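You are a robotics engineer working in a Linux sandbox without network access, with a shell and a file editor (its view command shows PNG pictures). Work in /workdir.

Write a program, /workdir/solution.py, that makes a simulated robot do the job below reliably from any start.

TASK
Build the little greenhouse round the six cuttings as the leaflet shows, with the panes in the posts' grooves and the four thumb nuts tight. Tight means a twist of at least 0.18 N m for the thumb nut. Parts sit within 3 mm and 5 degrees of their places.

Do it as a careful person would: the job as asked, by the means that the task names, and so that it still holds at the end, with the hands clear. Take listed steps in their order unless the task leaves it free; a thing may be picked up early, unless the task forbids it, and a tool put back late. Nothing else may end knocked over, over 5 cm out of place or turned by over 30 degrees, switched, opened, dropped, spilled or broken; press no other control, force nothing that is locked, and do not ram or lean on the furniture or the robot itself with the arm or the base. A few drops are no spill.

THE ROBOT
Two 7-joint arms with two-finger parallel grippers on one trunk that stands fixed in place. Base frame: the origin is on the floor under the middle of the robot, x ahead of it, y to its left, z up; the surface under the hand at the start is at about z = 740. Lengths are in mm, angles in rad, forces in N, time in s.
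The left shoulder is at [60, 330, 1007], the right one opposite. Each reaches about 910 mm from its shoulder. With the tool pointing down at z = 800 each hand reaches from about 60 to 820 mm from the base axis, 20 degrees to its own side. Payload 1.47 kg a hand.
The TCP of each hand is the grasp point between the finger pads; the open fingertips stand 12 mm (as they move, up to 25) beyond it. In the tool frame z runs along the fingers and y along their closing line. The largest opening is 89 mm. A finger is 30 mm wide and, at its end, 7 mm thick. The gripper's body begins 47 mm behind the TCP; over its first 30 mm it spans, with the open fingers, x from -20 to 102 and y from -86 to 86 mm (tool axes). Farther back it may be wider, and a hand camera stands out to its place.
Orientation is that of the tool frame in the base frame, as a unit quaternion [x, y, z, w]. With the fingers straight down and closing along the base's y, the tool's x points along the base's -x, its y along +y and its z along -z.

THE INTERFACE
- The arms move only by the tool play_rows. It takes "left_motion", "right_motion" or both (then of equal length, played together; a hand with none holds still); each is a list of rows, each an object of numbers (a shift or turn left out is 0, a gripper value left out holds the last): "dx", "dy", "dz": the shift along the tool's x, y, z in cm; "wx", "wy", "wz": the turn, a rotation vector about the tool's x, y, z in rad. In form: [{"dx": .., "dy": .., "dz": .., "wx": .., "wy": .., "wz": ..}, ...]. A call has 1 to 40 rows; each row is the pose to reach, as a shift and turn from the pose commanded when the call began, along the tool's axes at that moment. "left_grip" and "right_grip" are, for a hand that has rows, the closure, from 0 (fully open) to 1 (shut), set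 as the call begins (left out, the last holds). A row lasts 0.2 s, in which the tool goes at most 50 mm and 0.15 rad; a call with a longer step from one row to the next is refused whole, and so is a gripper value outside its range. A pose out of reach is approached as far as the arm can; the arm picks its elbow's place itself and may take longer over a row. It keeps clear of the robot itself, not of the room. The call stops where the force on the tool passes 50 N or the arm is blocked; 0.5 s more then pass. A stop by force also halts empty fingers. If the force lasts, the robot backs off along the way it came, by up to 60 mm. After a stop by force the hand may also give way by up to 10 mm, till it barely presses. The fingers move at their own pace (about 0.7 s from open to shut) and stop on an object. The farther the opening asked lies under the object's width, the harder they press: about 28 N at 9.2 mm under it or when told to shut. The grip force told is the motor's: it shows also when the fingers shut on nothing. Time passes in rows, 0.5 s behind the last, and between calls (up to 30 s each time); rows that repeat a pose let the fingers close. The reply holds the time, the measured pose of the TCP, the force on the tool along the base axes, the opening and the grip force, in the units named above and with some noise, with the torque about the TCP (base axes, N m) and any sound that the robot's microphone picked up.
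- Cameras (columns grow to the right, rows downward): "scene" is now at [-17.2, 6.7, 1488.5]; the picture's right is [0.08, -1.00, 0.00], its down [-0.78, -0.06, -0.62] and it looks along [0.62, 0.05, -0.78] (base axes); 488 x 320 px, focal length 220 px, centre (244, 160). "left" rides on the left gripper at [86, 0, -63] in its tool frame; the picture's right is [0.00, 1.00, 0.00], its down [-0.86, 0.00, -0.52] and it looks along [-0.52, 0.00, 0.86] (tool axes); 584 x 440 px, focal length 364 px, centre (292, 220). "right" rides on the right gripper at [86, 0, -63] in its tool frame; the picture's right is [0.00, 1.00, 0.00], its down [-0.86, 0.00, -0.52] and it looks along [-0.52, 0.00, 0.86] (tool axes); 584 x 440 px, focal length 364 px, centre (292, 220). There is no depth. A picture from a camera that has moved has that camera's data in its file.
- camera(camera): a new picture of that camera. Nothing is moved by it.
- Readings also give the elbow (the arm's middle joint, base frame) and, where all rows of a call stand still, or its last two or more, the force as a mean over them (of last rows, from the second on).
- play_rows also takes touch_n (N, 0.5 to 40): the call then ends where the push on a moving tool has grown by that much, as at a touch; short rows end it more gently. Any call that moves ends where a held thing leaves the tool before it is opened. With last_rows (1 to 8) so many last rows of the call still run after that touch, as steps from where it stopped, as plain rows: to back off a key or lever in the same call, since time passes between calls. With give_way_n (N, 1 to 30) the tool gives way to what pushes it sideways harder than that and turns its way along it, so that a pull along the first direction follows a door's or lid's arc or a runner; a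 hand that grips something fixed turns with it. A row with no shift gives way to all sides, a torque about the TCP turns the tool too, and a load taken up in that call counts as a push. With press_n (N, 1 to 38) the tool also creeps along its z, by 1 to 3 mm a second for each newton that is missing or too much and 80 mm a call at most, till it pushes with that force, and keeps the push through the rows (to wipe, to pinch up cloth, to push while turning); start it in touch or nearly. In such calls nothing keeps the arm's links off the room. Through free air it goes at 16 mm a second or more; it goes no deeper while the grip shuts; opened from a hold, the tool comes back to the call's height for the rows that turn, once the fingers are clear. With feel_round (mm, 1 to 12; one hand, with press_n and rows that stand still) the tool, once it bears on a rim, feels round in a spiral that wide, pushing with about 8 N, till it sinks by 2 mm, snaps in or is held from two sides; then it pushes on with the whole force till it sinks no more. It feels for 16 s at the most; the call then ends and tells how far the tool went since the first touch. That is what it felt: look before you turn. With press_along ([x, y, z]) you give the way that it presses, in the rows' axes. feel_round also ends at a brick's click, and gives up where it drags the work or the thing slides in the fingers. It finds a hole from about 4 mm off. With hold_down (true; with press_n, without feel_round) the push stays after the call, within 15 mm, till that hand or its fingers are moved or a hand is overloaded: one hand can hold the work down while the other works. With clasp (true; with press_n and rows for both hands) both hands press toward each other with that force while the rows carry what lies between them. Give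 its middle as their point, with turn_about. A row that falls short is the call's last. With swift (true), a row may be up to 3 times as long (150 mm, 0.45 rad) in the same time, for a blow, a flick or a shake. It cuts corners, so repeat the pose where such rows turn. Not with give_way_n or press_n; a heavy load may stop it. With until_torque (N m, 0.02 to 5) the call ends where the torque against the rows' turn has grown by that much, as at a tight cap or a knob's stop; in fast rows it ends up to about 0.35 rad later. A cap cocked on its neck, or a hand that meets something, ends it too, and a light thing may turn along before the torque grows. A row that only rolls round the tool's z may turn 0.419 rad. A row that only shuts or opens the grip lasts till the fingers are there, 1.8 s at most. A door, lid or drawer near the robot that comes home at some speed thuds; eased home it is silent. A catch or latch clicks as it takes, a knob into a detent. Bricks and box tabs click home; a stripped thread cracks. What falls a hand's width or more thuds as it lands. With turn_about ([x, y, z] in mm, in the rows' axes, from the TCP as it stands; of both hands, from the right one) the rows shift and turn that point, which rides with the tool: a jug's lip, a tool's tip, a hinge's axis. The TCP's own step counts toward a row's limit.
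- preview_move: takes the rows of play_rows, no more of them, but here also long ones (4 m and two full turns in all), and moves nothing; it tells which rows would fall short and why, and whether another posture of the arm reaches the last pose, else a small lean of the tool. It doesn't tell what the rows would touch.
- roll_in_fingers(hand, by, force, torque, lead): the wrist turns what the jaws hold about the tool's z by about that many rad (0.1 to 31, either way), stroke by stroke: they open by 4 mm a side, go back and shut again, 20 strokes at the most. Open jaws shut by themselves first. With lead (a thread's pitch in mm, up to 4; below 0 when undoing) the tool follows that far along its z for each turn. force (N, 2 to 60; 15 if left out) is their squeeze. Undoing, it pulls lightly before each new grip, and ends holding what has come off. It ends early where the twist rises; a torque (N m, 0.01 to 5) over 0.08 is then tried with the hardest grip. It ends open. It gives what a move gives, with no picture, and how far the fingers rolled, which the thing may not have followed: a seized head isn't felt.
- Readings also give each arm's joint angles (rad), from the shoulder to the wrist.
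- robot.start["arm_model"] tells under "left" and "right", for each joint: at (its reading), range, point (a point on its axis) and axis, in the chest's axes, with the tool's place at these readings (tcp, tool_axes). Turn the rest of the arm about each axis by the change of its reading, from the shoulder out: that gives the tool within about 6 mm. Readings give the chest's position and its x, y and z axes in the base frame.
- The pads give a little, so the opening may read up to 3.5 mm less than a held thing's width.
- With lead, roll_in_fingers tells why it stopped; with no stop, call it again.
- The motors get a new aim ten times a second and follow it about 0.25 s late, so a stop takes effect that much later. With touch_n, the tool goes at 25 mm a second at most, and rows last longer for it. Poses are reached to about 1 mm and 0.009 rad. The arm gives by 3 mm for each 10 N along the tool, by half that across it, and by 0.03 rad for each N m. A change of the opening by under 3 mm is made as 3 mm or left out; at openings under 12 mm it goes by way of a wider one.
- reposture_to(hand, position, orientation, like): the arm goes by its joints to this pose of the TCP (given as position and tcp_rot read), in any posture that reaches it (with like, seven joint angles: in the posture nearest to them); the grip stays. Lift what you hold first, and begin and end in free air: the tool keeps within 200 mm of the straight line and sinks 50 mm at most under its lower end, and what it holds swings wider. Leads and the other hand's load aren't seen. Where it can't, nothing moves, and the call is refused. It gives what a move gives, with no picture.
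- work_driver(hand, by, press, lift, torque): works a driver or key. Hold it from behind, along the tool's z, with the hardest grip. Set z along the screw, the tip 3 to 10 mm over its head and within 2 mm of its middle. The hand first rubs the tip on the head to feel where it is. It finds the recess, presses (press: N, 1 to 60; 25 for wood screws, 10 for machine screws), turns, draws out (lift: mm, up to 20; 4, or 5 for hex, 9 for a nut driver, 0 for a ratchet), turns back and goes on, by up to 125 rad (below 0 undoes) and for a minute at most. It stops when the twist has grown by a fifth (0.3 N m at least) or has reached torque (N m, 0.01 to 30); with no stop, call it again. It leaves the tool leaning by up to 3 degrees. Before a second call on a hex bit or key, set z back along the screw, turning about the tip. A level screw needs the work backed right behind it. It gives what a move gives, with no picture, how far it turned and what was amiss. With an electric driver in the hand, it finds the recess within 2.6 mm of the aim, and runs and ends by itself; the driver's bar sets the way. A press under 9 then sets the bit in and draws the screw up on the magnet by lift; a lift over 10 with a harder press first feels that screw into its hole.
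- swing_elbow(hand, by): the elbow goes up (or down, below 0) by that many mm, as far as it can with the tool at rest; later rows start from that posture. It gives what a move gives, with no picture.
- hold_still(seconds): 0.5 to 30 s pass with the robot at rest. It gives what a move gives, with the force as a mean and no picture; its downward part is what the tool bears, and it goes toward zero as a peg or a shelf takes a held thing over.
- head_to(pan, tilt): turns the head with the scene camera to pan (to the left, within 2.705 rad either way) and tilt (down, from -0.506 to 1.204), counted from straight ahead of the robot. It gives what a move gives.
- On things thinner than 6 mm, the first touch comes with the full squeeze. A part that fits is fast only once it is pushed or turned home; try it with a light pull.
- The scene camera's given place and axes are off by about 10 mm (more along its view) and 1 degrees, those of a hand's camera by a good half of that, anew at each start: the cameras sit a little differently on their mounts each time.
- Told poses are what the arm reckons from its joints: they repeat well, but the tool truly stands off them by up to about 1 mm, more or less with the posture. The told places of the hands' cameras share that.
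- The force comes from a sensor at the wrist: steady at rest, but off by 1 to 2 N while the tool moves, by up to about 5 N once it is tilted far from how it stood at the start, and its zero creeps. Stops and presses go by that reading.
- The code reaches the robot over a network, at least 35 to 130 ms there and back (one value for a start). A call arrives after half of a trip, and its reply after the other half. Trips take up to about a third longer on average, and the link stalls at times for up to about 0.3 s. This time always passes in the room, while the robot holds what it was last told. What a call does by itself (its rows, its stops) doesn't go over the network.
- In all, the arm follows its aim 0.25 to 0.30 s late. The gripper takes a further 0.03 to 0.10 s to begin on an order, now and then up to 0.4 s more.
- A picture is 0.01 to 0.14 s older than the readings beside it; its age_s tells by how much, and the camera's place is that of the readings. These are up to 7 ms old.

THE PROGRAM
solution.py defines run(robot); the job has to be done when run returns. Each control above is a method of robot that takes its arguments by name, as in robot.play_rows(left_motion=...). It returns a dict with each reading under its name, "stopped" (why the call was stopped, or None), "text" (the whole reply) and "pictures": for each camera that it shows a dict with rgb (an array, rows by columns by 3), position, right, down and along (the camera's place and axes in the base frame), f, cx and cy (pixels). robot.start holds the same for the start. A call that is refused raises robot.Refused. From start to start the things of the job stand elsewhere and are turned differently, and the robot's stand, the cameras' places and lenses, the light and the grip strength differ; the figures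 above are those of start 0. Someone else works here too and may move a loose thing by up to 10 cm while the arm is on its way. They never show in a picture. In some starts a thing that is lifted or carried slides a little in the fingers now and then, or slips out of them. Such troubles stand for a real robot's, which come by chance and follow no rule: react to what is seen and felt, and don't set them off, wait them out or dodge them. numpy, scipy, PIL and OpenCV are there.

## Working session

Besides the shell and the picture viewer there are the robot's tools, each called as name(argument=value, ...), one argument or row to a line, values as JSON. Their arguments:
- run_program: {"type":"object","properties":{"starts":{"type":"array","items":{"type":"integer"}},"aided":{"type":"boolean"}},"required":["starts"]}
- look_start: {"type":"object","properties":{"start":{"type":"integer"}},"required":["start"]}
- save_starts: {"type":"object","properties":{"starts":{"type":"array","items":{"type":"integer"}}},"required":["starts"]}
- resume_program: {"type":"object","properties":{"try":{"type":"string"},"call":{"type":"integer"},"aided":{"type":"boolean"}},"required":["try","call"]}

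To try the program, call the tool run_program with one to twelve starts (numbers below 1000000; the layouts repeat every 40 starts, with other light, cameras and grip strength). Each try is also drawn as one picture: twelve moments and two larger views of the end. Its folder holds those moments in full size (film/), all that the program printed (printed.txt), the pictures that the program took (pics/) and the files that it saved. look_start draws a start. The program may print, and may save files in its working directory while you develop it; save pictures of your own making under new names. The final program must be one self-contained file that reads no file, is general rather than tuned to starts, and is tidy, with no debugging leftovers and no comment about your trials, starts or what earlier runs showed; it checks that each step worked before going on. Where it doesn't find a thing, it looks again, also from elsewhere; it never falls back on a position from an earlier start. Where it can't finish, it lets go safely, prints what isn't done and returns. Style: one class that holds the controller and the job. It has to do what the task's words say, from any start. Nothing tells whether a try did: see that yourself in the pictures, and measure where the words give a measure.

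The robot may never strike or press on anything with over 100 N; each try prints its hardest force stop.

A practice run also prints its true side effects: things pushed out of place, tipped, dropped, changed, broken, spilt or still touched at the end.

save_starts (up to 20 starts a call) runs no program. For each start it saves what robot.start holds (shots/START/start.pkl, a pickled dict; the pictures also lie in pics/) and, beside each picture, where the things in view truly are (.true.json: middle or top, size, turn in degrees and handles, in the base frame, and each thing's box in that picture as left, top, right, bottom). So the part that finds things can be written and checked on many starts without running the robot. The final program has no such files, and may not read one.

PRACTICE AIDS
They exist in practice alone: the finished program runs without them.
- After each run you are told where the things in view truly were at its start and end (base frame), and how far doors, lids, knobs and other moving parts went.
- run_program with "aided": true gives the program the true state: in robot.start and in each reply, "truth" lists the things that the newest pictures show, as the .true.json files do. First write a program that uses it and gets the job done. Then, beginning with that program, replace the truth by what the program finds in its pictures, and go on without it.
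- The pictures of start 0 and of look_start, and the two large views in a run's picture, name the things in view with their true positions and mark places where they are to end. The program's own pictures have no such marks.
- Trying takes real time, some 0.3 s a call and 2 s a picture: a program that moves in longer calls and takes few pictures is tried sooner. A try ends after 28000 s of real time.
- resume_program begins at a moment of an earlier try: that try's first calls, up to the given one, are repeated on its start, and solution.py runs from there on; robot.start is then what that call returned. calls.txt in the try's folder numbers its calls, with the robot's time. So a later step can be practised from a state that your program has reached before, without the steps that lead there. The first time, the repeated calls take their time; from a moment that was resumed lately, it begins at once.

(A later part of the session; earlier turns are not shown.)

```bash
cd /workdir; wc -l src/*.py; cat src/a_geo.py
```

```text
   230 src/a_geo.py
   269 src/b_parts.py
   402 src/c_sight.py
   963 src/e_job.py
   120 src/z_dev.py
  1984 total
"""Builds the little greenhouse round the six cuttings, in the leaflet's order.

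Poses are 4x4 matrices in the robot's base frame; lengths are in mm and angles in degrees.
Every part has its origin in the middle of its underside, with z up.
"""
import itertools
from types import SimpleNamespace

import cv2
import numpy as np
from numpy.linalg import inv, norm
from scipy.optimize import least_squares
from scipy.spatial.transform import Rotation


# ---------------------------------------------------------------- poses

def at(x=0.0, y=0.0, z=0.0):
    T = np.eye(4)
    T[:3, 3] = x, y, z
    return T


def step(shift, turn):
    """The pose of a shift and a rotation vector in rad."""
    T = at(*shift)
    T[:3, :3] = cv2.Rodrigues(np.array(turn, float))[0]
    return T


def rot(axis, angle):
    return step((0, 0, 0), np.radians(angle) * np.eye(3)['xyz'.index(axis)])


def turn_of(T):
    return Rotation.from_matrix(T[:3, :3]).as_rotvec()


def carry(T, points):
    return np.asarray(points, float) @ T[:3, :3].T + T[:3, 3]


def unit(v):
    return v / np.maximum(norm(v, axis=-1, keepdims=True), 1e-9)


def dot(a, b):
    return (a * b).sum(-1)


def bearing(v):
    return np.degrees(np.arctan2(v[1], v[0]))


def wrap(angle, period=360.0):
    return (angle + period / 2) % period - period / 2


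def tilt_of(T):
    return np.degrees(np.arccos(np.clip(T[2, 2], -1, 1)))


def apart(A, B):
    return norm(A[:3, 3] - B[:3, 3])


def swing_twist(T):
    """Splits an orientation into a level rotation vector (rad) that follows a turn about z."""
    z = T[:3, 2]
    swing = unit(np.array([-z[1], z[0], 0.0])) * np.radians(tilt_of(T))
    return swing, bearing((step((0, 0, 0), -swing) @ T)[:, 0])


def about(point, T):
    """The motion T made about a point instead of the origin."""
    return at(*point) @ T @ at(*np.negative(point))


def levelled(T, z):
    """The upright pose at height z that is nearest to T."""
    return at(T[0, 3], T[1, 3], z) @ rot('z', swing_twist(T)[1])


# ---------------------------------------------------------------- solids, as sets of boxes

def solid(*spans):
    """Boxes from (x0, x1, y0, y1, z0, z1); each has the rows middle, three axes, half sizes."""
    spans = np.array(spans, float).reshape(-1, 3, 2)
    boxes = np.tile(np.eye(5, 3, -1), (len(spans), 1, 1))
    boxes[:, 0] = spans.mean(2)
    boxes[:, 4] = abs(spans[..., 1] - spans[..., 0]) / 2
    return boxes


def block(hx, hy, z0, z1, x=0.0, y=0.0):
    return x - hx, x + hx, y - hy, y + hy, z0, z1


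def moved(T, boxes):
    """The boxes carried by one pose, or by each of a stack of poses."""
    T = np.reshape(T, (-1, 4, 4))
    out = np.tile(boxes, (len(T), 1, 1, 1))
    out[:, :, :4] = np.einsum('nij,mkj->nmki', T[:, :3, :3], boxes[:, :4])
    out[:, :, 0] += T[:, None, :3, 3]
    return out.reshape(-1, 5, 3)


def joined(*solids):
    return np.concatenate([solid(), *solids])


def extents(boxes):
    return np.einsum('nki,nk->ni', abs(boxes[:, 1:4]), boxes[:, 4])


def gaps(first, second, enough=30.0):
    """How far each box of the first solid is from the second, up to enough; below 0 where they overlap."""
    least = np.full(len(first), float(enough))
    spare = abs(first[:, None, 0] - second[:, 0]) - extents(first)[:, None] - extents(second)
    i, j = np.nonzero(spare.max(2) < enough)
    if len(i):
        a, b = first[i], second[j]
        crossed = np.cross(a[:, 1:4, None], b[:, None, 1:4]).reshape(-1, 9, 3)
        axes = unit(np.concatenate([a[:, 1:4], b[:, 1:4], crossed], 1))
        spread = sum(dot(abs(axes @ s[:, 1:4].transpose(0, 2, 1)), s[:, None, 4]) for s in (a, b))
        between = abs(dot(axes, (a[:, 0] - b[:, 0])[:, None])) - spread
        np.minimum.at(least, i, np.where(norm(axes, axis=2) > 0.5, between, -np.inf).max(1))
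    return least


def gap(first, second, enough=30.0):
    return gaps(first, second, enough).min()


def shrunk(boxes, by):
    return boxes - by * (np.arange(5) == 4)[:, None]


def hidden(eye, points, boxes, swell):
    """Which points lie behind the swollen boxes as seen from the eye."""
    start = np.einsum('mki,mi->mk', boxes[:, 1:4], eye - boxes[:, 0])
    way = np.einsum('mki,ni->nmk', boxes[:, 1:4], points - eye) + 1e-9
    half = np.maximum(boxes[:, 4] + swell, 0.1)
    a, b = (-half - start) / way, (half - start) / way
    enter, leave = np.minimum(a, b).max(2), np.maximum(a, b).min(2)
    return ((enter < leave) & (enter < 1) & (leave > 0)).any(1)


# ---------------------------------------------------------------- the robot

SIDES = {'left': 1, 'right': -1}
SHOULDERS = {hand: np.array([60.0, 330.0 * side, 1007.0]) for hand, side in SIDES.items()}
UPPER_ARM, FOREARM, FOREARM_KINK = 297.7, 351.2, np.radians(12.75)
WRIST_OFFSET, WRIST_TO_TCP = 76.0, 247.0
OPEN = 88.7
DOWN = np.diag([1.0, -1.0, -1.0, 1.0])       # fingers down, with the hand's camera on the far side
SLANT = 31.15
LENS = at(86.2, 0, -63.3) @ rot('y', -SLANT) @ rot('z', 90)       # a hand's camera in the tool's frame
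NADIR = rot('z', -90) @ DOWN                 # a camera that looks down, with the far side on top


def fingertip(opening):
    """How far the fingers end beyond the TCP."""
    return np.interp(opening, [0, 13, 27, 45, 67, OPEN], [24.5, 25.3, 25.0, 23.6, 19.7, 12.3])


def fingers(opening):
    tip, y = fingertip(opening), opening / 2
    marks, thick = np.maximum(tip - np.array([0, 13.5, 42, 51, 55, 61, 67, 80]), -50), (7, 12.5, 15.5, 19, 25, 32, 42)
    return solid(*[(-15, 15, side * y, side * (y + thick[k]), marks[k + 1], marks[k])
                   for side in (1, -1) for k in range(7)])


def gripper(opening):
    return joined(fingers(opening), solid(
        block(16, 58 + 28 * opening / OPEN, -115, -47), block(27, 52, -80, -47),
        block(37, 52, -150, -80), block(50, 54, -290, -150),
        (-60, -30, -20, 20, -120, -80), (73, 105, -17, 17, -90, -48), (30, 90, -12, 12, -150, -85)))


def arm_state(hand, poses):
    """Spare reach, wrist bend (below 0 if flipped) and wrist roll of an arm with its elbow up."""
    poses = np.reshape(poses, (-1, 4, 4))
    z = poses[:, :3, 2]
    flange = poses[:, :3, 3] - WRIST_TO_TCP * z - SHOULDERS[hand]
    outward = unit(flange - dot(flange, z)[:, None] * z)
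    spare = UPPER_ARM + FOREARM - norm(flange - WRIST_OFFSET * outward, axis=1)
    for _ in range(3):
        wrist = flange - WRIST_OFFSET * outward
        span, line = norm(wrist, axis=1, keepdims=True), unit(wrist)
        up = unit([0, 0, 1] - line[:, 2:] * line)
        cosine = (FOREARM ** 2 + span ** 2 - UPPER_ARM ** 2) / (2 * FOREARM * span)
        dip = np.arccos(np.clip(cosine, -1, 1)) + FOREARM_KINK
        forearm = line * np.cos(dip) - up * np.sin(dip)
        outward = unit(forearm - dot(forearm, z)[:, None] * z)
    inside = -up * np.cos(dip) - line * np.sin(dip)
    bend = np.degrees(np.arccos(dot(forearm, z)))
    bend[dot(inside, z) < -0.25 * np.sin(np.radians(bend))] *= -1
    roll = np.degrees(np.arctan2(dot(np.cross(poses[:, :3, 0], outward), z), dot(poses[:, :3, 0], outward)))
    return spare, bend, roll


def strain(hand, poses):
    """How awkward each pose is for the arm; infinite at or near a joint's limit."""
    spare, bend, roll = arm_state(hand, poses)
    within = (spare > 5) & (spare < 450) & (bend > 22) & (bend < 158) & (abs(roll) < 145)
    lean = np.degrees(np.arccos(np.clip(-np.reshape(poses, (-1, 16))[:, 10], -1, 1)))
    cramped = np.maximum(0, np.maximum(35 - spare, (spare - 340) / 2))
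    return np.where(within, (cramped / 30) ** 2 + (roll / 120) ** 4 + (lean / 25) ** 2, np.inf)


def reaches(hand, poses):
    return bool(np.isfinite(strain(hand, poses)).all())


def glide(hand, A, B, stride=45.0, turn=7.5, roll=None):
    """Poses from A to B: straight, and turning the way round that keeps the wrist in its range."""
    swings, headings = [], []
    for T, near in ((A, roll), (B, None)):
        swing, heading = swing_twist(T @ DOWN)
        near = arm_state(hand, T)[2][0] if near is None else near
        near += bearing(T[:3, 3] - SHOULDERS[hand])
        swings.append(swing)
        headings.append(near + wrap(heading - near))
    angle = np.hypot(np.degrees(norm(swings[1] - swings[0])), headings[1] - headings[0])
    count = max(1, int(np.ceil(max(apart(A, B) / stride, angle / turn))))
    return np.array([step(A[:3, 3] * (1 - t) + B[:3, 3] * t, swings[0] * (1 - t) + swings[1] * t)
                     @ rot('z', headings[0] * (1 - t) + headings[1] * t) @ DOWN
                     for t in np.arange(1, count + 1) / count])
```

```bash
cd /workdir; cat src/b_parts.py
```

```text
# ---------------------------------------------------------------- the parts

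BOARD_Z, TABLE_Z = 749.0, 740.0
BOARD_CHROMA = (-0.13, -0.06)
LEAFLET_LEAN, LEAFLET_HEIGHT = 20.0, 235.0
UP = np.array([0.0, 0.0, 1.0])
CORNERS = [(75, 103), (75, -103), (-75, 103), (-75, -103)]
POCKETS = [(x, y) for x in (31, -31) for y in (0, 58, -58)]
POT_HEIGHT, HOLDER_TOP = 40.0, 22.0
POCKET_FLOOR, POST_FLOOR, BASE_TOP, WALL_TOP, ROD_TIP = 14.0, 17.0, 22.0, 117.0, 138.0


def furniture(low, high):
    """The board between two corners and the table, with room left for whatever stands beside the board."""
    beside = [(low[0], high[0], rim + way * far, rim + way * 500, TABLE_Z, TABLE_Z + height)
              for way, rim in ((-1, low[1]), (1, high[1])) for far, height in ((58, 9), (98, 61), (122, 101))]
    return solid((low[0], high[0], low[1], high[1], 0, BOARD_Z), (200, 1500, -1500, 1500, 0, TABLE_Z), *beside)


def edge(a, b, face, other, radius=0.0, spacing=4.0):
    """Samples of a straight edge: point, direction, its two faces' normals, radius if round, and a mark."""
    a, b = np.array(a, float), np.array(b, float)
    count = max(1, round(norm(b - a) / spacing))
    t = (np.arange(count)[:, None] + 0.5) / count
    return np.c_[a + (b - a) * t, np.tile([*unit(b - a), *face, *other, radius, 0], (count, 1))]


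def vivid(*edges):
    """Marks edges whose part is brighter or redder than what lies beside it."""
    return np.c_[np.vstack(edges)[:, :13], np.ones(sum(map(len, edges)))]


def carried(T, edges):
    """The edges of a part that has the pose T."""
    ways = (edges[:, 3:12].reshape(-1, 3, 3) @ T[:3, :3].T).reshape(-1, 9)
    return np.c_[carry(T, edges[:, :3]), ways, edges[:, 12:]]


def outline(corners, z, face=UP, spacing=4.0, flare=0.0):
    """The edges round a level face; corners run anticlockwise round a solid, clockwise round a hole."""
    rows = []
    for (xa, ya), (xb, yb) in zip(corners, np.roll(corners, -1, 0)):
        wall = unit(np.array([yb - ya, xa - xb, 0.0])) - flare * UP
        rows.append(edge((xa, ya, z), (xb, yb, z), face, wall, spacing=spacing))
    return np.vstack(rows)


def oblong(hx, hy, x=0.0, y=0.0):
    return np.array([(-hx, -hy), (hx, -hy), (hx, hy), (-hx, hy)]) + (x, y)


def ring(radius, count, x=0.0, y=0.0):
    """A polygon whose sides touch the circle."""
    angle = np.arange(count) * 2 * np.pi / count
    return np.c_[np.cos(angle), np.sin(angle)] * radius / np.cos(np.pi / count) + (x, y)


def flanks(a, b, radius, spacing, face=(0, 0, 0), other=(0, 0, 0)):
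    """Both outlines of a round bar from a to b."""
    return np.vstack([edge(a, b, face, other, side * radius, spacing) for side in (1, -1)])


def uprights(hx, hy, z0, z1, spacing):
    return np.vstack([edge((sx * hx, sy * hy, z0), (sx * hx, sy * hy, z1), (sx, 0, 0), (0, sy, 0), spacing=spacing)
                      for sx in (1, -1) for sy in (1, -1)])


def skin(corners, profile, pieces=1):
    """Patches (middle, outward area) of the surface that an outline sweeps along a profile of (scale, z)."""
    corners = np.vstack([np.linspace(a, b, pieces, endpoint=False) for a, b in zip(corners, np.roll(corners, -1, 0))])
    grid = np.array([np.c_[scale * corners, np.full(len(corners), z)] for scale, z in profile])
    a, b, c, d = grid[:-1], np.roll(grid[:-1], -1, 1), np.roll(grid[1:], -1, 1), grid[1:]
    return np.concatenate([(a + b + c + d) / 4, np.cross(c - a, d - b) / 2], 2).reshape(-1, 6)


def base_edges():
    rows = [outline(oblong(96, 124), BASE_TOP, spacing=5)]
    rows += [outline(oblong(20.4, 20.4, x, y)[::-1], BASE_TOP, spacing=8) for x, y in POCKETS]
    for x, y in CORNERS:
        rows.append(outline(oblong(12.7, 12.7, x, y)[::-1], BASE_TOP, spacing=8))
        rows.append(flanks((x, y, BASE_TOP + 10), (x, y, ROD_TIP - 2), 3.0, 8))
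    return np.vstack(rows)


def post_edges():
    top = [(-12, -12), (12, -12), (12, -2.4), (6.5, -2.4), (6.5, 2.4), (12, 2.4), (12, 12),
           (2.4, 12), (2.4, 6.5), (-2.4, 6.5), (-2.4, 12), (-12, 12)]
    rows = [vivid(outline(top, 100, spacing=2.5), outline(ring(3.75, 10)[::-1], 100)),
            outline(oblong(12, 12), 0, -UP), uprights(12, 12, 2, 98, 8)]
    for lip in (2.4, -2.4):
        rows.append(edge((12, lip, 2), (12, lip, 98), (1, 0, 0), (1, 0, 0), spacing=12))
        rows.append(edge((lip, 12, 2), (lip, 12, 98), (0, 1, 0), (0, 1, 0), spacing=12))
    return np.vstack(rows)


def rounded(half, corner):
    """A square with rounded corners and sides that bulge a little."""
    side = half - 0.25
    points = np.outer(1j ** np.arange(4), [half, side + (half - corner) * 1j, (side - 0.29 * corner) * (1 + 1j),
                                           half - corner + side * 1j]).ravel()
    return np.c_[points.real, points.imag]


def pot_edges():
    rim = rounded(23.1, 5.5)
    inner = outline(0.93 * rim[::-1], POT_HEIGHT)
    inner[:, 9:12] = UP + 1e-3 * inner[:, 9:12]
    rows = [outline(rim, POT_HEIGHT), inner, outline(rounded(17.5, 3.7), 0, -UP, flare=0.12)]
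    for x, y in itertools.product((1, -1), repeat=2):
        rows.append(flanks((13.9 * x, 13.9 * y, 3), (17.7 * x, 17.7 * y, 34), 3.7, 4, (x, 0, -0.12), (0, y, -0.12)))
    return vivid(*rows)


def pot_skins():
    rim = 23 * np.array([(1, -0.88), (1, 0), (1, 0.88), (0.88, 1), (0, 1), (-0.88, 1)])
    rim = np.vstack([rim, -rim])
    wall = [(0, 0), (0.4, 0), (0.65, 0), (0.76, 0), (0.79, 5), (0.84, 15), (0.9, 26), (0.95, 36), (1, 40), (0.91, 40)]
    return {'clay': skin(rim, wall, 2), 'soil': skin(rim, [(0.91, 40), (0.75, 40), (0.45, 40), (0, 40)], 2)}


def pane_edges(half):
    return vivid(*[edge((2 - half, side * 1.5, 94), (half - 2, side * 1.5, 94), UP, (0, side, 0), spacing=6)
                   for side in (1, -1)], uprights(half, 1.5, 4, 90, 6))


def holder_edges(half):
    """The two pairs of blocks between which a pane stands on the board."""
    return vivid(*[outline(oblong(8, 4, x * half, y), HOLDER_TOP, spacing=3) for x in (2 / 3, -2 / 3) for y in (6, -6)])


def rod_edges():
    """The end of a rod that stands out of the roof, with the origin at its tip."""
    return np.vstack([flanks((0, 0, -11), (0, 0, -1), 3.0, 1.0), outline(ring(3.0, 12), 0)])


def roof_edges():
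    rows = [outline(oblong(90, 118), 10, spacing=6), outline(oblong(34, 8), 32, spacing=5)]
    rows += [outline(oblong(60, 38.2, 0, y)[::-1], 10, spacing=7) for y in (49, -49)]
    rows += [outline(ring(4.1, 10, x, y)[::-1], 10) for x, y in CORNERS]
    return np.vstack(rows)


def nut_edges():
    return np.vstack([outline(ring(13.2, 24), 13), vivid(outline(ring(3.1, 10)[::-1], 13)),
                      outline(ring(13.2, 24), 3, -UP), flanks((0, 0, 3), (0, 0, 13), 13.2, 3.5)])


def finger_edges():
    """The outlines of the open fingers, in the tool's frame."""
    rows = []
    for side in (1, -1):
        pad, back = side * OPEN / 2, side * (OPEN / 2 + 7.7)
        rows += [edge((-10, pad, 10.7), (11, pad, 10.7), (0, -side, 0), UP, spacing=2),
                 edge((-14.4, pad, 7), (-14.4, pad, -7), (0, -side, 0), (-1, 0, 0), spacing=1.5),
                 edge((15, back, -3), (15, back, 9), (1, 0, 0), (0, side, 0), spacing=1.5),
                 edge((15, pad + 3 * side, 10.7), (15, pad + 6 * side, 10.7), (1, 0, 0), UP, spacing=0.75)]
    return np.vstack(rows)


def grip(point, side, lean, width, cost=0.0, depth=12.0, shift=0.0, skew=np.eye(4)):
    """A way to hold a part: the tool turned to a side and leaning, its tips a depth beyond the point.

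    The tool may come at the part askew, and the closing pads then turn it square.
    """
    tool = at(*point) @ rot('z', side) @ rot('y', -lean) @ DOWN @ at(x=shift, z=depth - fingertip(width))
    return SimpleNamespace(tool=about(point, skew) @ tool, in_hand=inv(tool), width=width, lean=lean, cost=cost,
                           square=np.allclose(skew, np.eye(4)))


def pot_grips():
    sides, top = range(0, 360, 90), (0, 0, POT_HEIGHT)
    square = itertools.product(sides, range(-80, 81, 5), (18, 9))
    askew = itertools.product(sides, range(0, 66, 5), (0, 12, -12, 22, -22, 30, -30),
                              ((11, 0), (11, 12), (11, -12), (7, 6), (7, -6)))
    return ([grip(top, side, lean, 46.0, (18 - depth) / 10, depth) for side, lean, depth in square]
            + [grip(top, side, lean, 46.0, 12.5 - depth + (turn / 12) ** 2 + abs(shift) / 6, depth, shift, rot('z', turn))
               for side, lean, turn, (depth, shift) in askew if turn or shift])


def post_grips():
    return [grip((0, 0, 76), side, lean, 24.0) for side in range(0, 360, 90) for lean in range(-80, 81, 5)]


def pane_grips(half):
    """Grips on the top edge from which the hand's camera sees the face of one end of the pane."""
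    grips = []
    for side, lean, slant in itertools.product((0, 180), range(-10, 41, 5), (0, 5, -5, 10, -10, 16, -16, 21, -21)):
        depth = 20 if abs(slant) <= 5 else 14 if abs(slant) <= 10 else 9
        for offset in range(-30, int(half) - 15, 10):
            point = (offset * (1 - side / 90), 0, 94 + 12 - depth)
            way = grip(point, side, lean, 3.0, (slant / 5) ** 2 + (offset / 35) ** 2, skew=rot('x', slant))
            to_camera = inv(LENS) @ way.in_hand @ rot('z', side)
            end = carry(to_camera, [(half, 0, 0), (half, 0, 94)])
            if (end[:, 1] > -0.5 * end[:, 2]).all() and inv(to_camera)[0, 3] > half + 12:
                grips.append(way)
    return grips


def roof_grips():
    return [grip((0, 0, 25 + 15 * np.sin(np.radians(abs(lean)))), side, lean, *((16.0, 0.0), (68.0, 1.0))[side // 90 % 2])
            for side in range(0, 360, 90) for lean in range(-30, 31, 5)]


def nut_grips():
    holds = [(6, 0), (6, 7), (6, -7), (3, 0), (3, 7), (3, -7)]
    return [grip((0, 0, 8), side, lean, 26.5, abs(lean) / 10 + abs(shift) / 7 + (6 - depth) / 3, depth, shift)
            for side in range(0, 360, 15) for lean in (0, 5, 10, 15, 20, 30, 45, -10, -20, -30, -45)
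            for depth, shift in holds + [(0, 0), (0, 7), (0, -7), (3, 11), (3, -11)] * (abs(lean) > 20)]


def kind(name, top, edges, boxes, **more):
    """A sort of part with its top face's height, its edges and its solid; also

    seats: where its sort belongs on the base; turns: those that leave it the same;
    entry and above: how far over its seat it may first touch, and is clear of its neighbours;
    signs, enough: the edges by which it is found on the board, and the support that they need;
    colour, skins: its colour as a whole and patch by patch; grips: the ways to hold it;
    play: how far it may shift and turn in the fingers, as far as its edges tell, along and about the tool's axes;
    stands: tilts, each with a cost, from which it falls upright; lying: its pose on one side.
    """
    usual = dict(signs=edges, enough=0.45, hover=4, stands=[], play=(1.5, 0.5, 4, 0.7, 5, 0.7))
    return SimpleNamespace(name=name, top=top, edges=edges, solid=solid(*boxes), **{**usual, **more})


def pane_kind(name, half, seats):
    return kind(name, 94, pane_edges(half), [block(half, 1.5, 0, 94)], seats=seats, turns=(0, 180), entry=95, above=127,
                hover=9, enough=0.3, signs=np.vstack([pane_edges(half), holder_edges(half)]), grips=pane_grips(half),
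                play=(0.01, 0.5, 0.01, 0.5, 0.01, 0.5))


BASE = kind('base', BASE_TOP, base_edges(),
            [block(96, 124, 0, BASE_TOP)] + [block(3, 3, BASE_TOP, ROD_TIP, x, y) for x, y in CORNERS])
POT = kind('cutting', POT_HEIGHT, pot_edges(),
           [block(19.8, 19.8, 0, 20), block(23, 23, 20, POT_HEIGHT), block(13, 13, POT_HEIGHT, 84)],
           seats=[at(x, y, POCKET_FLOOR) for x, y in POCKETS], turns=range(0, 360, 90),
           entry=BASE_TOP - POCKET_FLOOR, above=60, grips=pot_grips(), enough=0.36,
           colour='pot', skins=pot_skins(),
           play=(1.5, 0.5, 4, 4, 5, 3), lying=at(-35, 0, 17.4) @ rot('y', 82.5),
           stands=[(about((17, 0, 0), rot('y', 10)) @ rot('z', side), 2) for side in range(0, 360, 90)])
POST = kind('post', 100, post_edges(), [block(12, 12, 0, 100)],
            seats=[at(x, y, POST_FLOOR) @ rot('z', turn) for (x, y), turn in zip(CORNERS, (180, 90, -90, 0))],
            turns=(0,), entry=ROD_TIP - POST_FLOOR, above=ROD_TIP - POST_FLOOR + 14, grips=post_grips(), colour='white',
            lying=at(-50, 0, 12) @ rot('y', 90),
            skins={'white': skin(oblong(12, 12), [(0, 0), *((1, z) for z in range(0, 101, 10)), (0, 100)], 4)})
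SHORT_PANE = pane_kind('short pane', 67.5, [at(0, y, BASE_TOP) for y in (103, -103)])
LONG_PANE = pane_kind('long pane', 95.5, [at(x, 0, BASE_TOP) @ rot('z', 90) for x in (75, -75)])
ROOF = kind('roof', 10, roof_edges(), [block(90, 118, 0, 10), block(34, 8, 10, 32)], seats=[at(z=WALL_TOP)],
            turns=(0, 180), entry=ROD_TIP - WALL_TOP, above=ROD_TIP - WALL_TOP + 14, grips=roof_grips(),
            play=(2, 0.5, 3, 2, 4, 1))
NUT = kind('thumb nut', 13, nut_edges(), [block(12.5, 12.5, 0, 13)],
           seats=[at(x, y, WALL_TOP + 10) for x, y in CORNERS], turns=range(0, 360, 15), entry=11, above=26,
           grips=nut_grips(), play=(0.3, 0.3, 3, 0.3, 2, 0.3), colour='brass',
           stands=[(about((13.2, 0, 0), rot('y', tilt)) @ at(z=-2) @ rot('z', side), tilt / 10)
                   for side in range(0, 360, 15) for tilt in (20, 35)],
           skins={'brass': skin(ring(13.2, 20), [(0.2, 0), (0.5, 0), (0.5, 3), (0.8, 3), (1, 3), (1, 6), (1, 10),
                                                 (1, 13), (0.8, 13), (0.5, 13), (0.2, 13)])})
PANES = (SHORT_PANE, LONG_PANE)
STEPS = (POT, POST, SHORT_PANE, LONG_PANE, ROOF, NUT)
ROD_EDGES, FINGER_EDGES = rod_edges(), finger_edges()
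RIB_GRIPS = [grip((x, y, POCKET_FLOOR + 2 + 15 * np.sin(np.radians(lean))), side + turn, lean, width, cost, 0)
             for places, side, width, cost in (([(0, 0), (0, 58), (0, -58)], 90, 21.2, 0),
                                               (list(itertools.product((31, -31), (29, -29))), 0, 17.2, 1))
             for x, y in places for turn in (0, 180) for lean in (0, 5)]
BACK_OFF, LIFT, RELEASE = 55.0, 32.0, 5.5
NUT_TORQUE = 0.28
ENTERED = {'cutting': 4.5, 'post': 6.0, 'short pane': 8.0, 'long pane': 8.0, 'roof': 6.0, 'thumb nut': 0.0}
ROUND = [(1, 0), (1, 1), (0, 1), (-1, 1), (-1, 0), (-1, -1), (0, -1), (1, -1), (1, 0), (0, 0), (0, 0)]
PROBES = [(0, 0), (0, 0), (1, 0), (-1, 0), (0, 1), (0, -1), (2, 0), (-2, 0), (1, 1), (-1, -1), (1, -1), (-1, 1)]
```

```bash
cd /workdir; cat src/c_sight.py
```

```text
# ---------------------------------------------------------------- pictures

def make_view(picture, mount, balance=1.0):
    """A picture with its camera's pose, its gradients and the fingers that stand in it."""
    told = at(*picture['position'])
    axes = np.array([picture['right'], picture['down'], picture['along']]).T
    told[:3, :3] = Rotation.from_matrix(axes).as_matrix()
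    image = cv2.GaussianBlur(np.asarray(picture['rgb'], np.float32), (0, 0), 0.7) * np.float32(balance)
    return SimpleNamespace(image=image, told=told, pose=told @ mount, f=float(picture['f']), fingers=solid(),
                           centre=np.array([picture['cx'], picture['cy']]) - 0.5, slopes=slopes(image))


def slopes(image):
    return [cv2.Sobel(image, cv2.CV_32F, dx, 1 - dx, scale=0.125) for dx in (1, 0)]


def project(view, points):
    """Pixels and depths of points."""
    q = (points - view.pose[:3, 3]) @ view.pose[:3, :3]
    depth = np.maximum(q[..., 2], 1.0)
    return q[..., :2] / depth[..., None] * view.f + view.centre, depth


def in_frame(view, pixels, border=3):
    return ((pixels > border) & (pixels < np.array(view.image.shape[1::-1]) - 1 - border)).all(-1)


def sample(image, pixels):
    pixels = np.asarray(pixels, np.float32)
    return cv2.remap(image, pixels[..., 0], pixels[..., 1], cv2.INTER_LINEAR)


def facing(eye, edges, T):
    """Edge samples as seen from the eye: places, directions, ways out of the part, and which show."""
    sight = unit(carry(inv(T), eye) - edges[:, :3])
    along, face, other, radius = edges[:, 3:6], edges[:, 6:9], edges[:, 9:12], edges[:, 12:13]
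    flank = unit(np.cross(along, sight)) * radius
    shown = np.where(radius[:, 0] == 0, np.maximum(dot(face, sight), dot(other, sight)) > 0.03,
                     np.minimum(dot(face, flank), dot(other, flank)) >= 0)
    out = np.where(radius == 0, np.cross(along, face) * np.sign(dot(np.cross(along, face), other))[:, None], flank)
    out = np.where((radius == 0) & (dot(face, sight)[:, None] < 0), face, out)
    turn = T[:3, :3].T
    return carry(T, edges[:, :3] + flank), along @ turn, out @ turn, shown & (abs(dot(along, sight)) < 0.99)


def find_edges(view, edges, T, blockers, reach):
    """For the edge samples in sight: where the picture has edges within reach px across them."""
    eye = view.pose[:3, 3]
    points, along, out, shown = facing(eye, edges, T)
    pixels, depth = project(view, points)
    shown &= in_frame(view, pixels) & (depth > 25)
    shown[shown] = ~hidden(eye, points[shown], joined(blockers, view.fingers), 1.2)
    if not shown.any():
        return None
    points, pixels = points[shown], pixels[shown]
    along, out = (unit(project(view, points + 0.1 * way[shown])[0] - pixels) for way in (along, out))
    across = along[:, ::-1] * (-1, 1)
    across[dot(across, out) < 0] *= -1
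    offsets = np.arange(-reach - 0.5, reach + 0.6, 0.5)
    grid = pixels[:, None] + across[:, None] * offsets[:, None]
    gx, gy = (sum(sample(g, grid + k * along[:, None]) for k in (-1, 0, 1)) / 3 for g in view.slopes)
    rise, drift = (gx * way[:, None, :1] + gy * way[:, None, 1:] for way in (across, along))
    steep = norm(rise, axis=2)
    fits = (edges[shown, 13:] == 0) | (rise.sum(2) < 0) | (rise[..., 0] < rise[..., 1] - 0.1 * steep)
    fits &= (steep > 2.0) & (steep > 1.5 * norm(drift, axis=2))
    a, b, c = steep[:, :-2], steep[:, 1:-1], steep[:, 2:]
    where = offsets[1:-1] + 0.25 * (a - c) / np.minimum(a - 2 * b + c, -1e-6)
    return SimpleNamespace(view=view, local=carry(inv(T), points), across=across, shown=shown,
                           found=dot(pixels, across)[:, None] + where,
                           strength=(fits[:, 1:-1] & (b > a) & (b >= c)) * b / (b + 5.0))


def fit(views, edges, T, slack, blockers, reaches_px=(8, 5, 3, 2), prior=None):
    """The pose near T at which the edges lie on the pictures' edges, and the share of them that do.

    slack is how far the pose may be from the prior, along (mm) and about (degrees) its own axes.
    """
    prior = T if prior is None else prior
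    stiffness = np.diag(1 / (np.array(slack) * np.repeat([1, np.pi / 180], 3)) ** 2)
    hits = total = 0
    for reach in reaches_px:
        sights = [s for s in (find_edges(view, edges, T, blockers, reach) for view in views) if s]
        for scale in np.linspace(0.5, 0.25, 4) * reach:
            off = inv(prior) @ T
            normal, pull = stiffness.copy(), stiffness @ np.r_[off[:3, 3], turn_of(off)]
            hits = total = 0
            for s in sights:
                pixels, depth = project(s.view, carry(T, s.local))
                misses = dot(pixels, s.across)[:, None] - s.found
                weights = s.strength / (1 + (misses / scale) ** 2) ** 2
                best = np.arange(len(misses)), weights.argmax(1)
                miss, weight = misses[best], weights[best]
                rate = np.c_[s.across * s.view.f, -dot(s.across, pixels - s.view.centre)] / depth[:, None]
                rate = rate @ s.view.pose[:3, :3].T @ T[:3, :3]
                rate = np.c_[rate, np.cross(s.local, rate)]
                normal += rate.T @ (rate * weight[:, None])
                pull += rate.T @ (weight * miss)
                hits += (s.strength[best] * (abs(miss) < 1.0)).sum()
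                total += len(miss)
            change = -np.linalg.solve(normal, pull)
            T = T @ step(change[:3], change[3:])
    return T, hits / max(total, 20)


def fit_seated(views, sort, goal, blockers):
    """The pose of a part that is in or just over its place, and its support."""
    slack = (0.5, 0.5, 4, 1, 1, 3) if sort is NUT else (1.5, 1.5, 4, 3, 3, 5)
    fits = [fit(views, sort.edges, goal @ at(z=z), slack, blockers, (5, 3, 2)) for z in (0, 4, 8, 12)]
    return max(fits, key=lambda found: found[1] - 0.005 * apart(found[0], goal))


def sits(off):
    """Whether a part that is off its place by this pose counts as seated."""
    return norm(off[:3, 3]) < 2.8 and np.degrees(norm(turn_of(off))) < 4


def fit_held(view, sort, in_hand, slack):
    """The pose in the tool's frame at which a held part shows best, if it has slid or turned or not."""
    edges, fits = carried(in_hand, sort.edges), []
    down = -view.tool[2, :3]
    for drop, turn in itertools.product((0, 4, 8) if slack[2] > 1 else (0,), (0, 5, -5) if slack[4] > 2 else (0,)):
        start = view.tool @ at(*(drop * down)) @ rot('y', turn)
        T, support = fit([view], edges, start, slack, solid(), (8, 5, 3, 2), view.tool)
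        fits.append((support * (0.93 if drop or turn else 1), inv(view.tool) @ T @ in_hand))
    return max(fits, key=lambda found: found[0])[::-1]


def pane_end(tool, sort, in_hand):
    """The bottom and the top corner of the held pane's end by the camera, and the way out of that end."""
    side = np.sign(in_hand[0, 0])
    corners = [(side * sort.solid[0, 4, 0], 0, z) for z in (1, sort.top)]
    return carry(tool @ in_hand, corners), side * (tool @ in_hand)[:3, 0]


def fit_pane_end(view, sort, in_hand):
    """The pose in the tool's frame at which both corners of a held pane's end show best over the plain board."""
    corners, out = pane_end(at(), sort, in_hand)
    patch = np.array([along * out + across * in_hand[:3, 1] for along in (0.25, 0.5, 0.75, 1) for across in (-0.7, 0, 0.7)])
    points = np.array([corner + way * size * patch for corner, size in zip(corners, (2.0, 1.0)) for way in (-1, 1)])
    slides = np.array(list(itertools.product(np.arange(-2, 2.1, 0.5), np.arange(-1, 9.1, 0.5), np.arange(-9, 9.1, 0.2))))
    turns = Rotation.from_euler('y', slides[:, 2:], degrees=True).as_matrix()
    shifts = slides[:, :1] * out - slides[:, 1:2] * in_hand[:3, 2]
    pixels = project(view, carry(view.tool, points.reshape(-1, 3) @ turns.transpose(0, 2, 1) + shifts[:, None]))[0]
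    shades = sample(np.log(view.image[..., :2].sum(2) + 16), pixels).reshape(len(slides), 2, 2, -1).mean(3)
    steps = shades[..., 0] - shades[..., 1]
    steps = steps / np.maximum(steps.max(0), 0.03)
    best = np.argmax(steps.sum(1) - 0.02 * ((slides / (1, 3, 2.5)) ** 2).sum(1))
    return at(*shifts[best]) @ rot('y', slides[best, 2]) @ in_hand, steps[best].min()


def chroma(image):
    """Log ratios of red to green and of green to blue."""
    logs = np.log(image + 8.0)
    return logs[..., 0] - logs[..., 1], logs[..., 1] - logs[..., 2]


def white_balance(views, base):
    """Gains for red, green and blue that give the board round the base its own colour."""
    points = carry(base, [(x, y, 0) for x in range(-180, 140, 10) for y in range(-220, 221, 10) if abs(y) > 140 or x < -110])
    colours = []
    for view in views:
        pixels = project(view, points)[0]
        colours.append(sample(view.image, pixels[None])[0, in_frame(view, pixels)])
    red, yellow = np.median(chroma(np.vstack(colours)), axis=1) - BOARD_CHROMA
    return np.exp(1.08 * np.array([-red, 0, yellow], np.float32))


def plan_view(view, image, corner, size, pitch):
    """The image laid on a level plane: row i and column j lie at corner + pitch * (i, j, 0)."""
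    camera = np.array([[view.f, 0, view.centre[0]], [0, view.f, view.centre[1]], [0, 0, 1]])
    plane = np.array([[0, pitch, 0], [pitch, 0, 0], corner - view.pose[:3, 3]]).T
    return cv2.warpPerspective(image, camera @ view.pose[:3, :3].T @ plane, (int(size[1]), int(size[0])),
                               flags=cv2.INTER_LINEAR | cv2.WARP_INVERSE_MAP)


def clear_mask(view, boxes=solid()):
    """1 where the picture is covered neither by the hand's own fingers nor by the boxes."""
    mask = np.ones(view.image.shape[:2], np.float32)
    signs = np.array(list(itertools.product((1, -1), repeat=3)))
    for box in joined(view.fingers, boxes):
        pixels, depth = project(view, box[0] + (signs * (box[4] + 2)) @ box[1:4])
        if depth.max() > 20:
            cv2.fillConvexPoly(mask, cv2.convexHull(np.clip(pixels, -5000, 5000).astype(np.int32)), 0)
    return mask


def match_top(views, edges, z, low, high, turns, pitch):
    """How well the level edges fit at each turn and each place between low and high."""
    size = np.ceil((np.array(high) - low) / pitch)
    corner = np.array([*low, z])
    field, cover = 0, 0
    for view in views:
        gx, gy = slopes(plan_view(view, view.image, corner, size, pitch))
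        seen = cv2.erode(plan_view(view, clear_mask(view), corner, size, pitch), np.ones((5, 5))) > 0.99
        field = field + seen * ((gy + 1j * gx) ** 2).sum(2) / ((gx ** 2 + gy ** 2).sum(2) + 60)
        cover = cover + seen
    field = field / np.maximum(cover, min(len(views), 2))
    field = [cv2.GaussianBlur(part.astype(np.float32), (0, 0), 0.8) for part in (field.real, field.imag)]
    points, along = edges[:, 0] + 1j * edges[:, 1], edges[:, 3] + 1j * edges[:, 4]
    half = int(abs(points).max() / pitch) + 2
    scores = []
    for turn in np.exp(1j * np.radians(turns)):
        kernel = np.zeros((2 * half + 1,) * 2, complex)
        cells = np.round(points * turn / pitch)
        np.add.at(kernel, (cells.real.astype(int) + half, cells.imag.astype(int) + half), -(along * turn) ** 2)
        scores.append(sum(cv2.filter2D(f, -1, k / len(points), borderType=cv2.BORDER_CONSTANT)
                          for f, k in zip(field, (kernel.real, kernel.imag))))
    return np.array(scores)


def peaks(score, count, radius):
    """The highest cells of a map that lie at least radius cells apart."""
    score = score.astype(np.float32)
    for _ in range(count):
        i, j = np.unravel_index(score.argmax(), score.shape)
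        if score[i, j] <= 0:
            return
        yield i, j
        cv2.circle(score, (int(j), int(i)), int(radius), 0, -1)


def top_guesses(views, sort, low, high, turns, pitch, count):
    """Upright poses on the board at which the outlines of the part's upward faces show best."""
    level = sort.signs[(sort.signs[:, 8] == 1) & (sort.signs[:, 5] == 0)]
    scores = sum(match_top(views, level[level[:, 2] == z], BOARD_Z + z, low, high, turns, pitch)
                 * np.mean(level[:, 2] == z) for z in np.unique(level[:, 2]))
    return [at(low[0] + i * pitch, low[1] + j * pitch, BOARD_Z) @ rot('z', turns[scores[:, i, j].argmax()])
            for i, j in peaks(scores.max(0), count, 20 / pitch)]


def colour_mask(view, colour):
    """How much each pixel looks like that colour, from 0 to 1, with a half where it can't be told."""
    red, yellow = chroma(view.image)
    pot, white = np.minimum(red - 0.2, red - yellow + 0.03), np.minimum(red + 0.05, 0.12 - np.maximum(red, yellow))
    like = {'board': lambda: np.minimum(-0.02 - red, 0.06 - yellow),
            'pot': lambda: pot,
            'clay': lambda: np.minimum(red - 0.25, red - yellow - 0.08),
            'soil': lambda: np.maximum(np.minimum(pot, 0.1 - red + yellow), np.minimum(white, 0)),
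            'brass': lambda: np.where(view.image[..., 1] > 245, 0, np.minimum(yellow - red - 0.3, yellow - 0.45)),
            'white': lambda: white}[colour]()
    return np.clip(0.5 + 10 * like, 0, 1).astype(np.float32)


def colour_map(views, colour, corner, size, pitch, known=solid()):
    """The share of the views that show the colour at each place of a level plane, known things aside."""
    total = cover = 0
    for view in views:
        clear = clear_mask(view, known)
        total = total + plan_view(view, colour_mask(view, colour) * clear, corner, size, pitch)
        cover = cover + plan_view(view, clear, corner, size, pitch)
    return total / np.maximum(cover, 1)


def colour_guesses(views, sort, low, high, known):
    """Places between low and high with a spot of the part's colour and size that isn't a known thing."""
    width = 2 * sort.solid[0, 4, 0]
    corner, pitch = np.array([*low, BOARD_Z + 0.4 * width]), 2.0
    share = colour_map(views, sort.colour, corner, np.ceil((np.array(high) - low) / pitch), pitch, known)
    near, far = (cv2.GaussianBlur(share, (0, 0), width * spread / pitch) for spread in (0.25, 0.8))
    places = [corner + (i * pitch, j * pitch, 0) for i, j in peaks(near - far - 0.15, 12, 1.3 * width / pitch)]
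    return [place for place in places if seeing(views, place)]


def evidence(views, sort, known):
    """For each view and each colour of the part: 1 where the picture has it, -1 where not, 0 where unknown."""
    return [(view, patches, cv2.GaussianBlur((2 * colour_mask(view, colour) - 1) * clear_mask(view, known), (0, 0), 1.5))
            for view in views for colour, patches in sort.skins.items()]


def coverage(signs, turns, places):
    """For each pose: the area of the part that has the right colour less the rest, and the area in sight."""
    score = area = 0
    for view, patches, sign in signs:
        points, normals = (np.float32(patches[:, k:k + 3] @ turns.transpose(0, 2, 1)) for k in (0, 3))
        points += places[:, None]
        shown = np.maximum(0, np.einsum('hni,hi->hn', normals, unit(view.pose[:3, 3] - places)))
        values = sample(sign, project(view, points)[0])
        score, area = score + dot(shown, values), area + dot(shown, values != 0)
    return score, area


def likeness(signs, T):
    """How well the part's colours show in that pose, from -1 to 1."""
    score, area = coverage(signs, T[None, :3, :3], T[None, :3, 3])
    return score[0] / max(area[0], 100)


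def tumble_guesses(signs, sort, place, random):
    """Poses near the place, turned any way, in which the part covers its colours best."""
    middle = sort.top / 2 * UP

    def rate(turns, places):
        return coverage(signs, turns.as_matrix(), places - turns.apply(middle))[0]

    turns, places = Rotation.random(1500, random_state=random), place + random.normal(0, (12, 12, 8), (1500, 3))
    place = places[np.argsort(-rate(turns, places))[:20]].mean(0)
    places = place + random.normal(0, 3, (1500, 3))
    for spread in (3.0, 2.0, 1.5, 1.0, 0.6, 0.3, 0.0):
        axes, order, leaders = turns.apply(UP), np.argsort(-rate(turns, places)), []
        while len(order) and len(leaders) < 10:
            leaders.append(order[0])
            order = order[axes[order] @ axes[order[0]] < 0.8]
        again = np.repeat(leaders, 60 if spread else 1)
        jolt = spread * (np.arange(len(again)) % 60 > 0)[:, None]
        turns = Rotation.from_rotvec(0.07 * jolt * random.normal(size=(len(again), 3))) * turns[again]
        places = places[again] + jolt * random.normal(size=(len(again), 3))
    return [step(p, w) @ at(*-middle) for p, w in zip(places[:3], turns[:3].as_rotvec())]


def fit_tumbled(views, sort, place, known, blockers, random):
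    """The pose of a part near the place that may lie any way, and how well it shows."""
    signs, fits = evidence(views, sort, known), []
    for T in tumble_guesses(signs, sort, place, random):
        T, support = fit(views, sort.edges, T, (2, 2, 2, 5, 5, 5), blockers, (6, 4, 3, 2))
        fits.append((T, support, likeness(signs, T)))
    return max(fits, key=lambda found: found[1] + found[2])


def spot_base(view):
    """Rough places of the base in the scene picture: wooden oblongs with the blue board round them."""
    corner, pitch = np.array([300.0, -600.0, BOARD_Z + 12]), 4.0
    warm = plan_view(view, sum(chroma(view.image)), corner, (175, 300), pitch)
    wood, blue = (np.clip(0.5 + 8 * (way * (warm - np.median(warm)) - 0.12), 0, 1) for way in (1, -1))
    inner, outer = (62, 48), (82, 68)
    share = np.prod(inner) / np.prod(outer)
    border = (cv2.blur(blue, outer) - share * cv2.blur(blue, inner)) / (1 - share)
    return [at(corner[0] + i * pitch, corner[1] + j * pitch, BOARD_Z)
            for i, j in peaks(cv2.blur(wood, inner) * border - 0.12, 2, 50)]


def solve_mount(views, sightings):
    """The camera's offset on its mount, from several sightings of the base and from the open fingers.

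    Also gives the base's pose and how well the sightings agree, in mm.
    """
    marks = np.array([(x, y, z) for x, y in CORNERS for z in (BASE_TOP, 80)])
    tips = np.array([(0, OPEN / 2, 8), (0, -OPEN / 2, 8)])
    in_camera = [carry(inv(view.pose) @ T, marks) for view, T in zip(views, sightings)]
    first = levelled(sightings[0], BOARD_Z)
    slack = np.array([7, 7, 7, 0.012, 0.012, 0.012, 100, 100, 0.7, 0.002, 0.002, 1])

    def misses(x, tips_seen):
        mount, places = step(x[:3], x[3:6]), carry(first @ step(x[6:9], x[9:]), marks)
        rows = [np.ravel(carry(view.told @ mount, q) - places) / 1.5 for view, q in zip(views, in_camera)]
        if tips_seen is not None:
            rows.append(np.ravel(carry(LENS @ mount, tips_seen) - tips) / 0.05)
        return np.concatenate([x / slack] + rows)

    best = least_squares(misses, np.zeros(12), x_scale=slack, loss='soft_l1', args=(None,))
    lens = LENS @ step(best.x[:3], best.x[3:6])
    from_tool = [SimpleNamespace(**{**vars(view), 'pose': lens, 'fingers': solid()}) for view in views]
    T, support = fit(from_tool, FINGER_EDGES, at(), (1, 1, 1, 0.3, 0.3, 0.3), solid(), (8, 6, 3, 2))
    if support > 0.5:
        best = least_squares(misses, best.x, x_scale=slack, args=(carry(inv(lens) @ T, tips),))
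    return step(best.x[:3], best.x[3:6]), first @ step(best.x[6:9], best.x[9:]), 1.5 * best.fun[12:].std()


def seeing(views, point, count=5):
    """The nearest views that have the point in clear sight."""
    def clear(view):
        return in_frame(view, project(view, point)[0], 20) and not hidden(view.pose[:3, 3], point[None], view.fingers, 6)[0]
    return sorted(filter(clear, views), key=lambda view: norm(view.pose[:3, 3] - point))[:count]


def fit_part(views, sort, T, blockers, upright):
    """Fits a part that stands on the board, or one that may lie any way."""
    slack = (6, 6, 0.7, 0.3, 0.3, 10) if upright else (6, 6, 6, 15, 15, 15)
    return fit(seeing(views, carry(T, sort.top / 2 * UP)), sort.signs, T, slack, blockers, (5, 3, 2))


def standing(views, sort, low, high, known, blockers):
    """Poses and support of all between low and high that looks like that sort of part standing upright."""
    count = len(sort.seats) + 4
    if sort is POT or sort is NUT:
        guesses = []
        for place in colour_guesses(views, sort, low, high, known):
            near, turns = seeing(views, place), range(0, 90, 6) if sort is POT else [0]
            guesses += [T for T in top_guesses(near, sort, place[:2] - 45, place[:2] + 45, turns, 1.0, 2)
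                        if norm(T[:2, 3] - place[:2]) < 20]
    elif sort is POST:
        guesses = [T @ rot('z', turn) for T in top_guesses(views, sort, low, high, range(0, 90, 8), 1.0, count)
                   for turn in range(0, 360, 90)]
    else:
        guesses = top_guesses(views, sort, low, high, range(0, 180, 2), 2.0, count)
    return sorted((fit_part(views, sort, T, blockers, True) for T in guesses), key=lambda found: -found[1])


def survey_board(views, base):
    """The board's lowest and highest corner, and the solid that the leaflet behind the base takes up."""
    pitch, corner = 4.0, base[:3, 3] - (400, 700, 0)
    share = colour_map(views, 'board', corner, (200, 350), pitch)
    blue = cv2.morphologyEx((share > 0.5).astype(np.uint8), cv2.MORPH_OPEN, np.ones((5, 5)))
    labels = cv2.connectedComponents(blue, connectivity=4)[1]
    board = labels == np.bincount(labels[50:150, 100:250].ravel())[1:].argmax() + 1
    rows, columns = (np.nonzero(board.sum(axis) > 15)[0] for axis in (1, 0))
    low, high = (corner[:2] + pitch * np.array([rows[k], columns[k]]) for k in (0, -1))
    foot = 125 + np.argmax(share[127:, 150:200].mean(1) < 0.4)
    strip = np.nonzero(board[foot + 5:foot + 12].mean(0) > 0.5)[0]
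    right, left = strip[strip < 175].max(initial=100), strip[strip > 175].min(initial=250)
    leaning = at(corner[0] + pitch * foot, corner[1], BOARD_Z) @ rot('y', LEAFLET_LEAN)
    return low, high, moved(leaning, solid((-2, 150, pitch * right, pitch * left, -20, LEAFLET_HEIGHT)))
```

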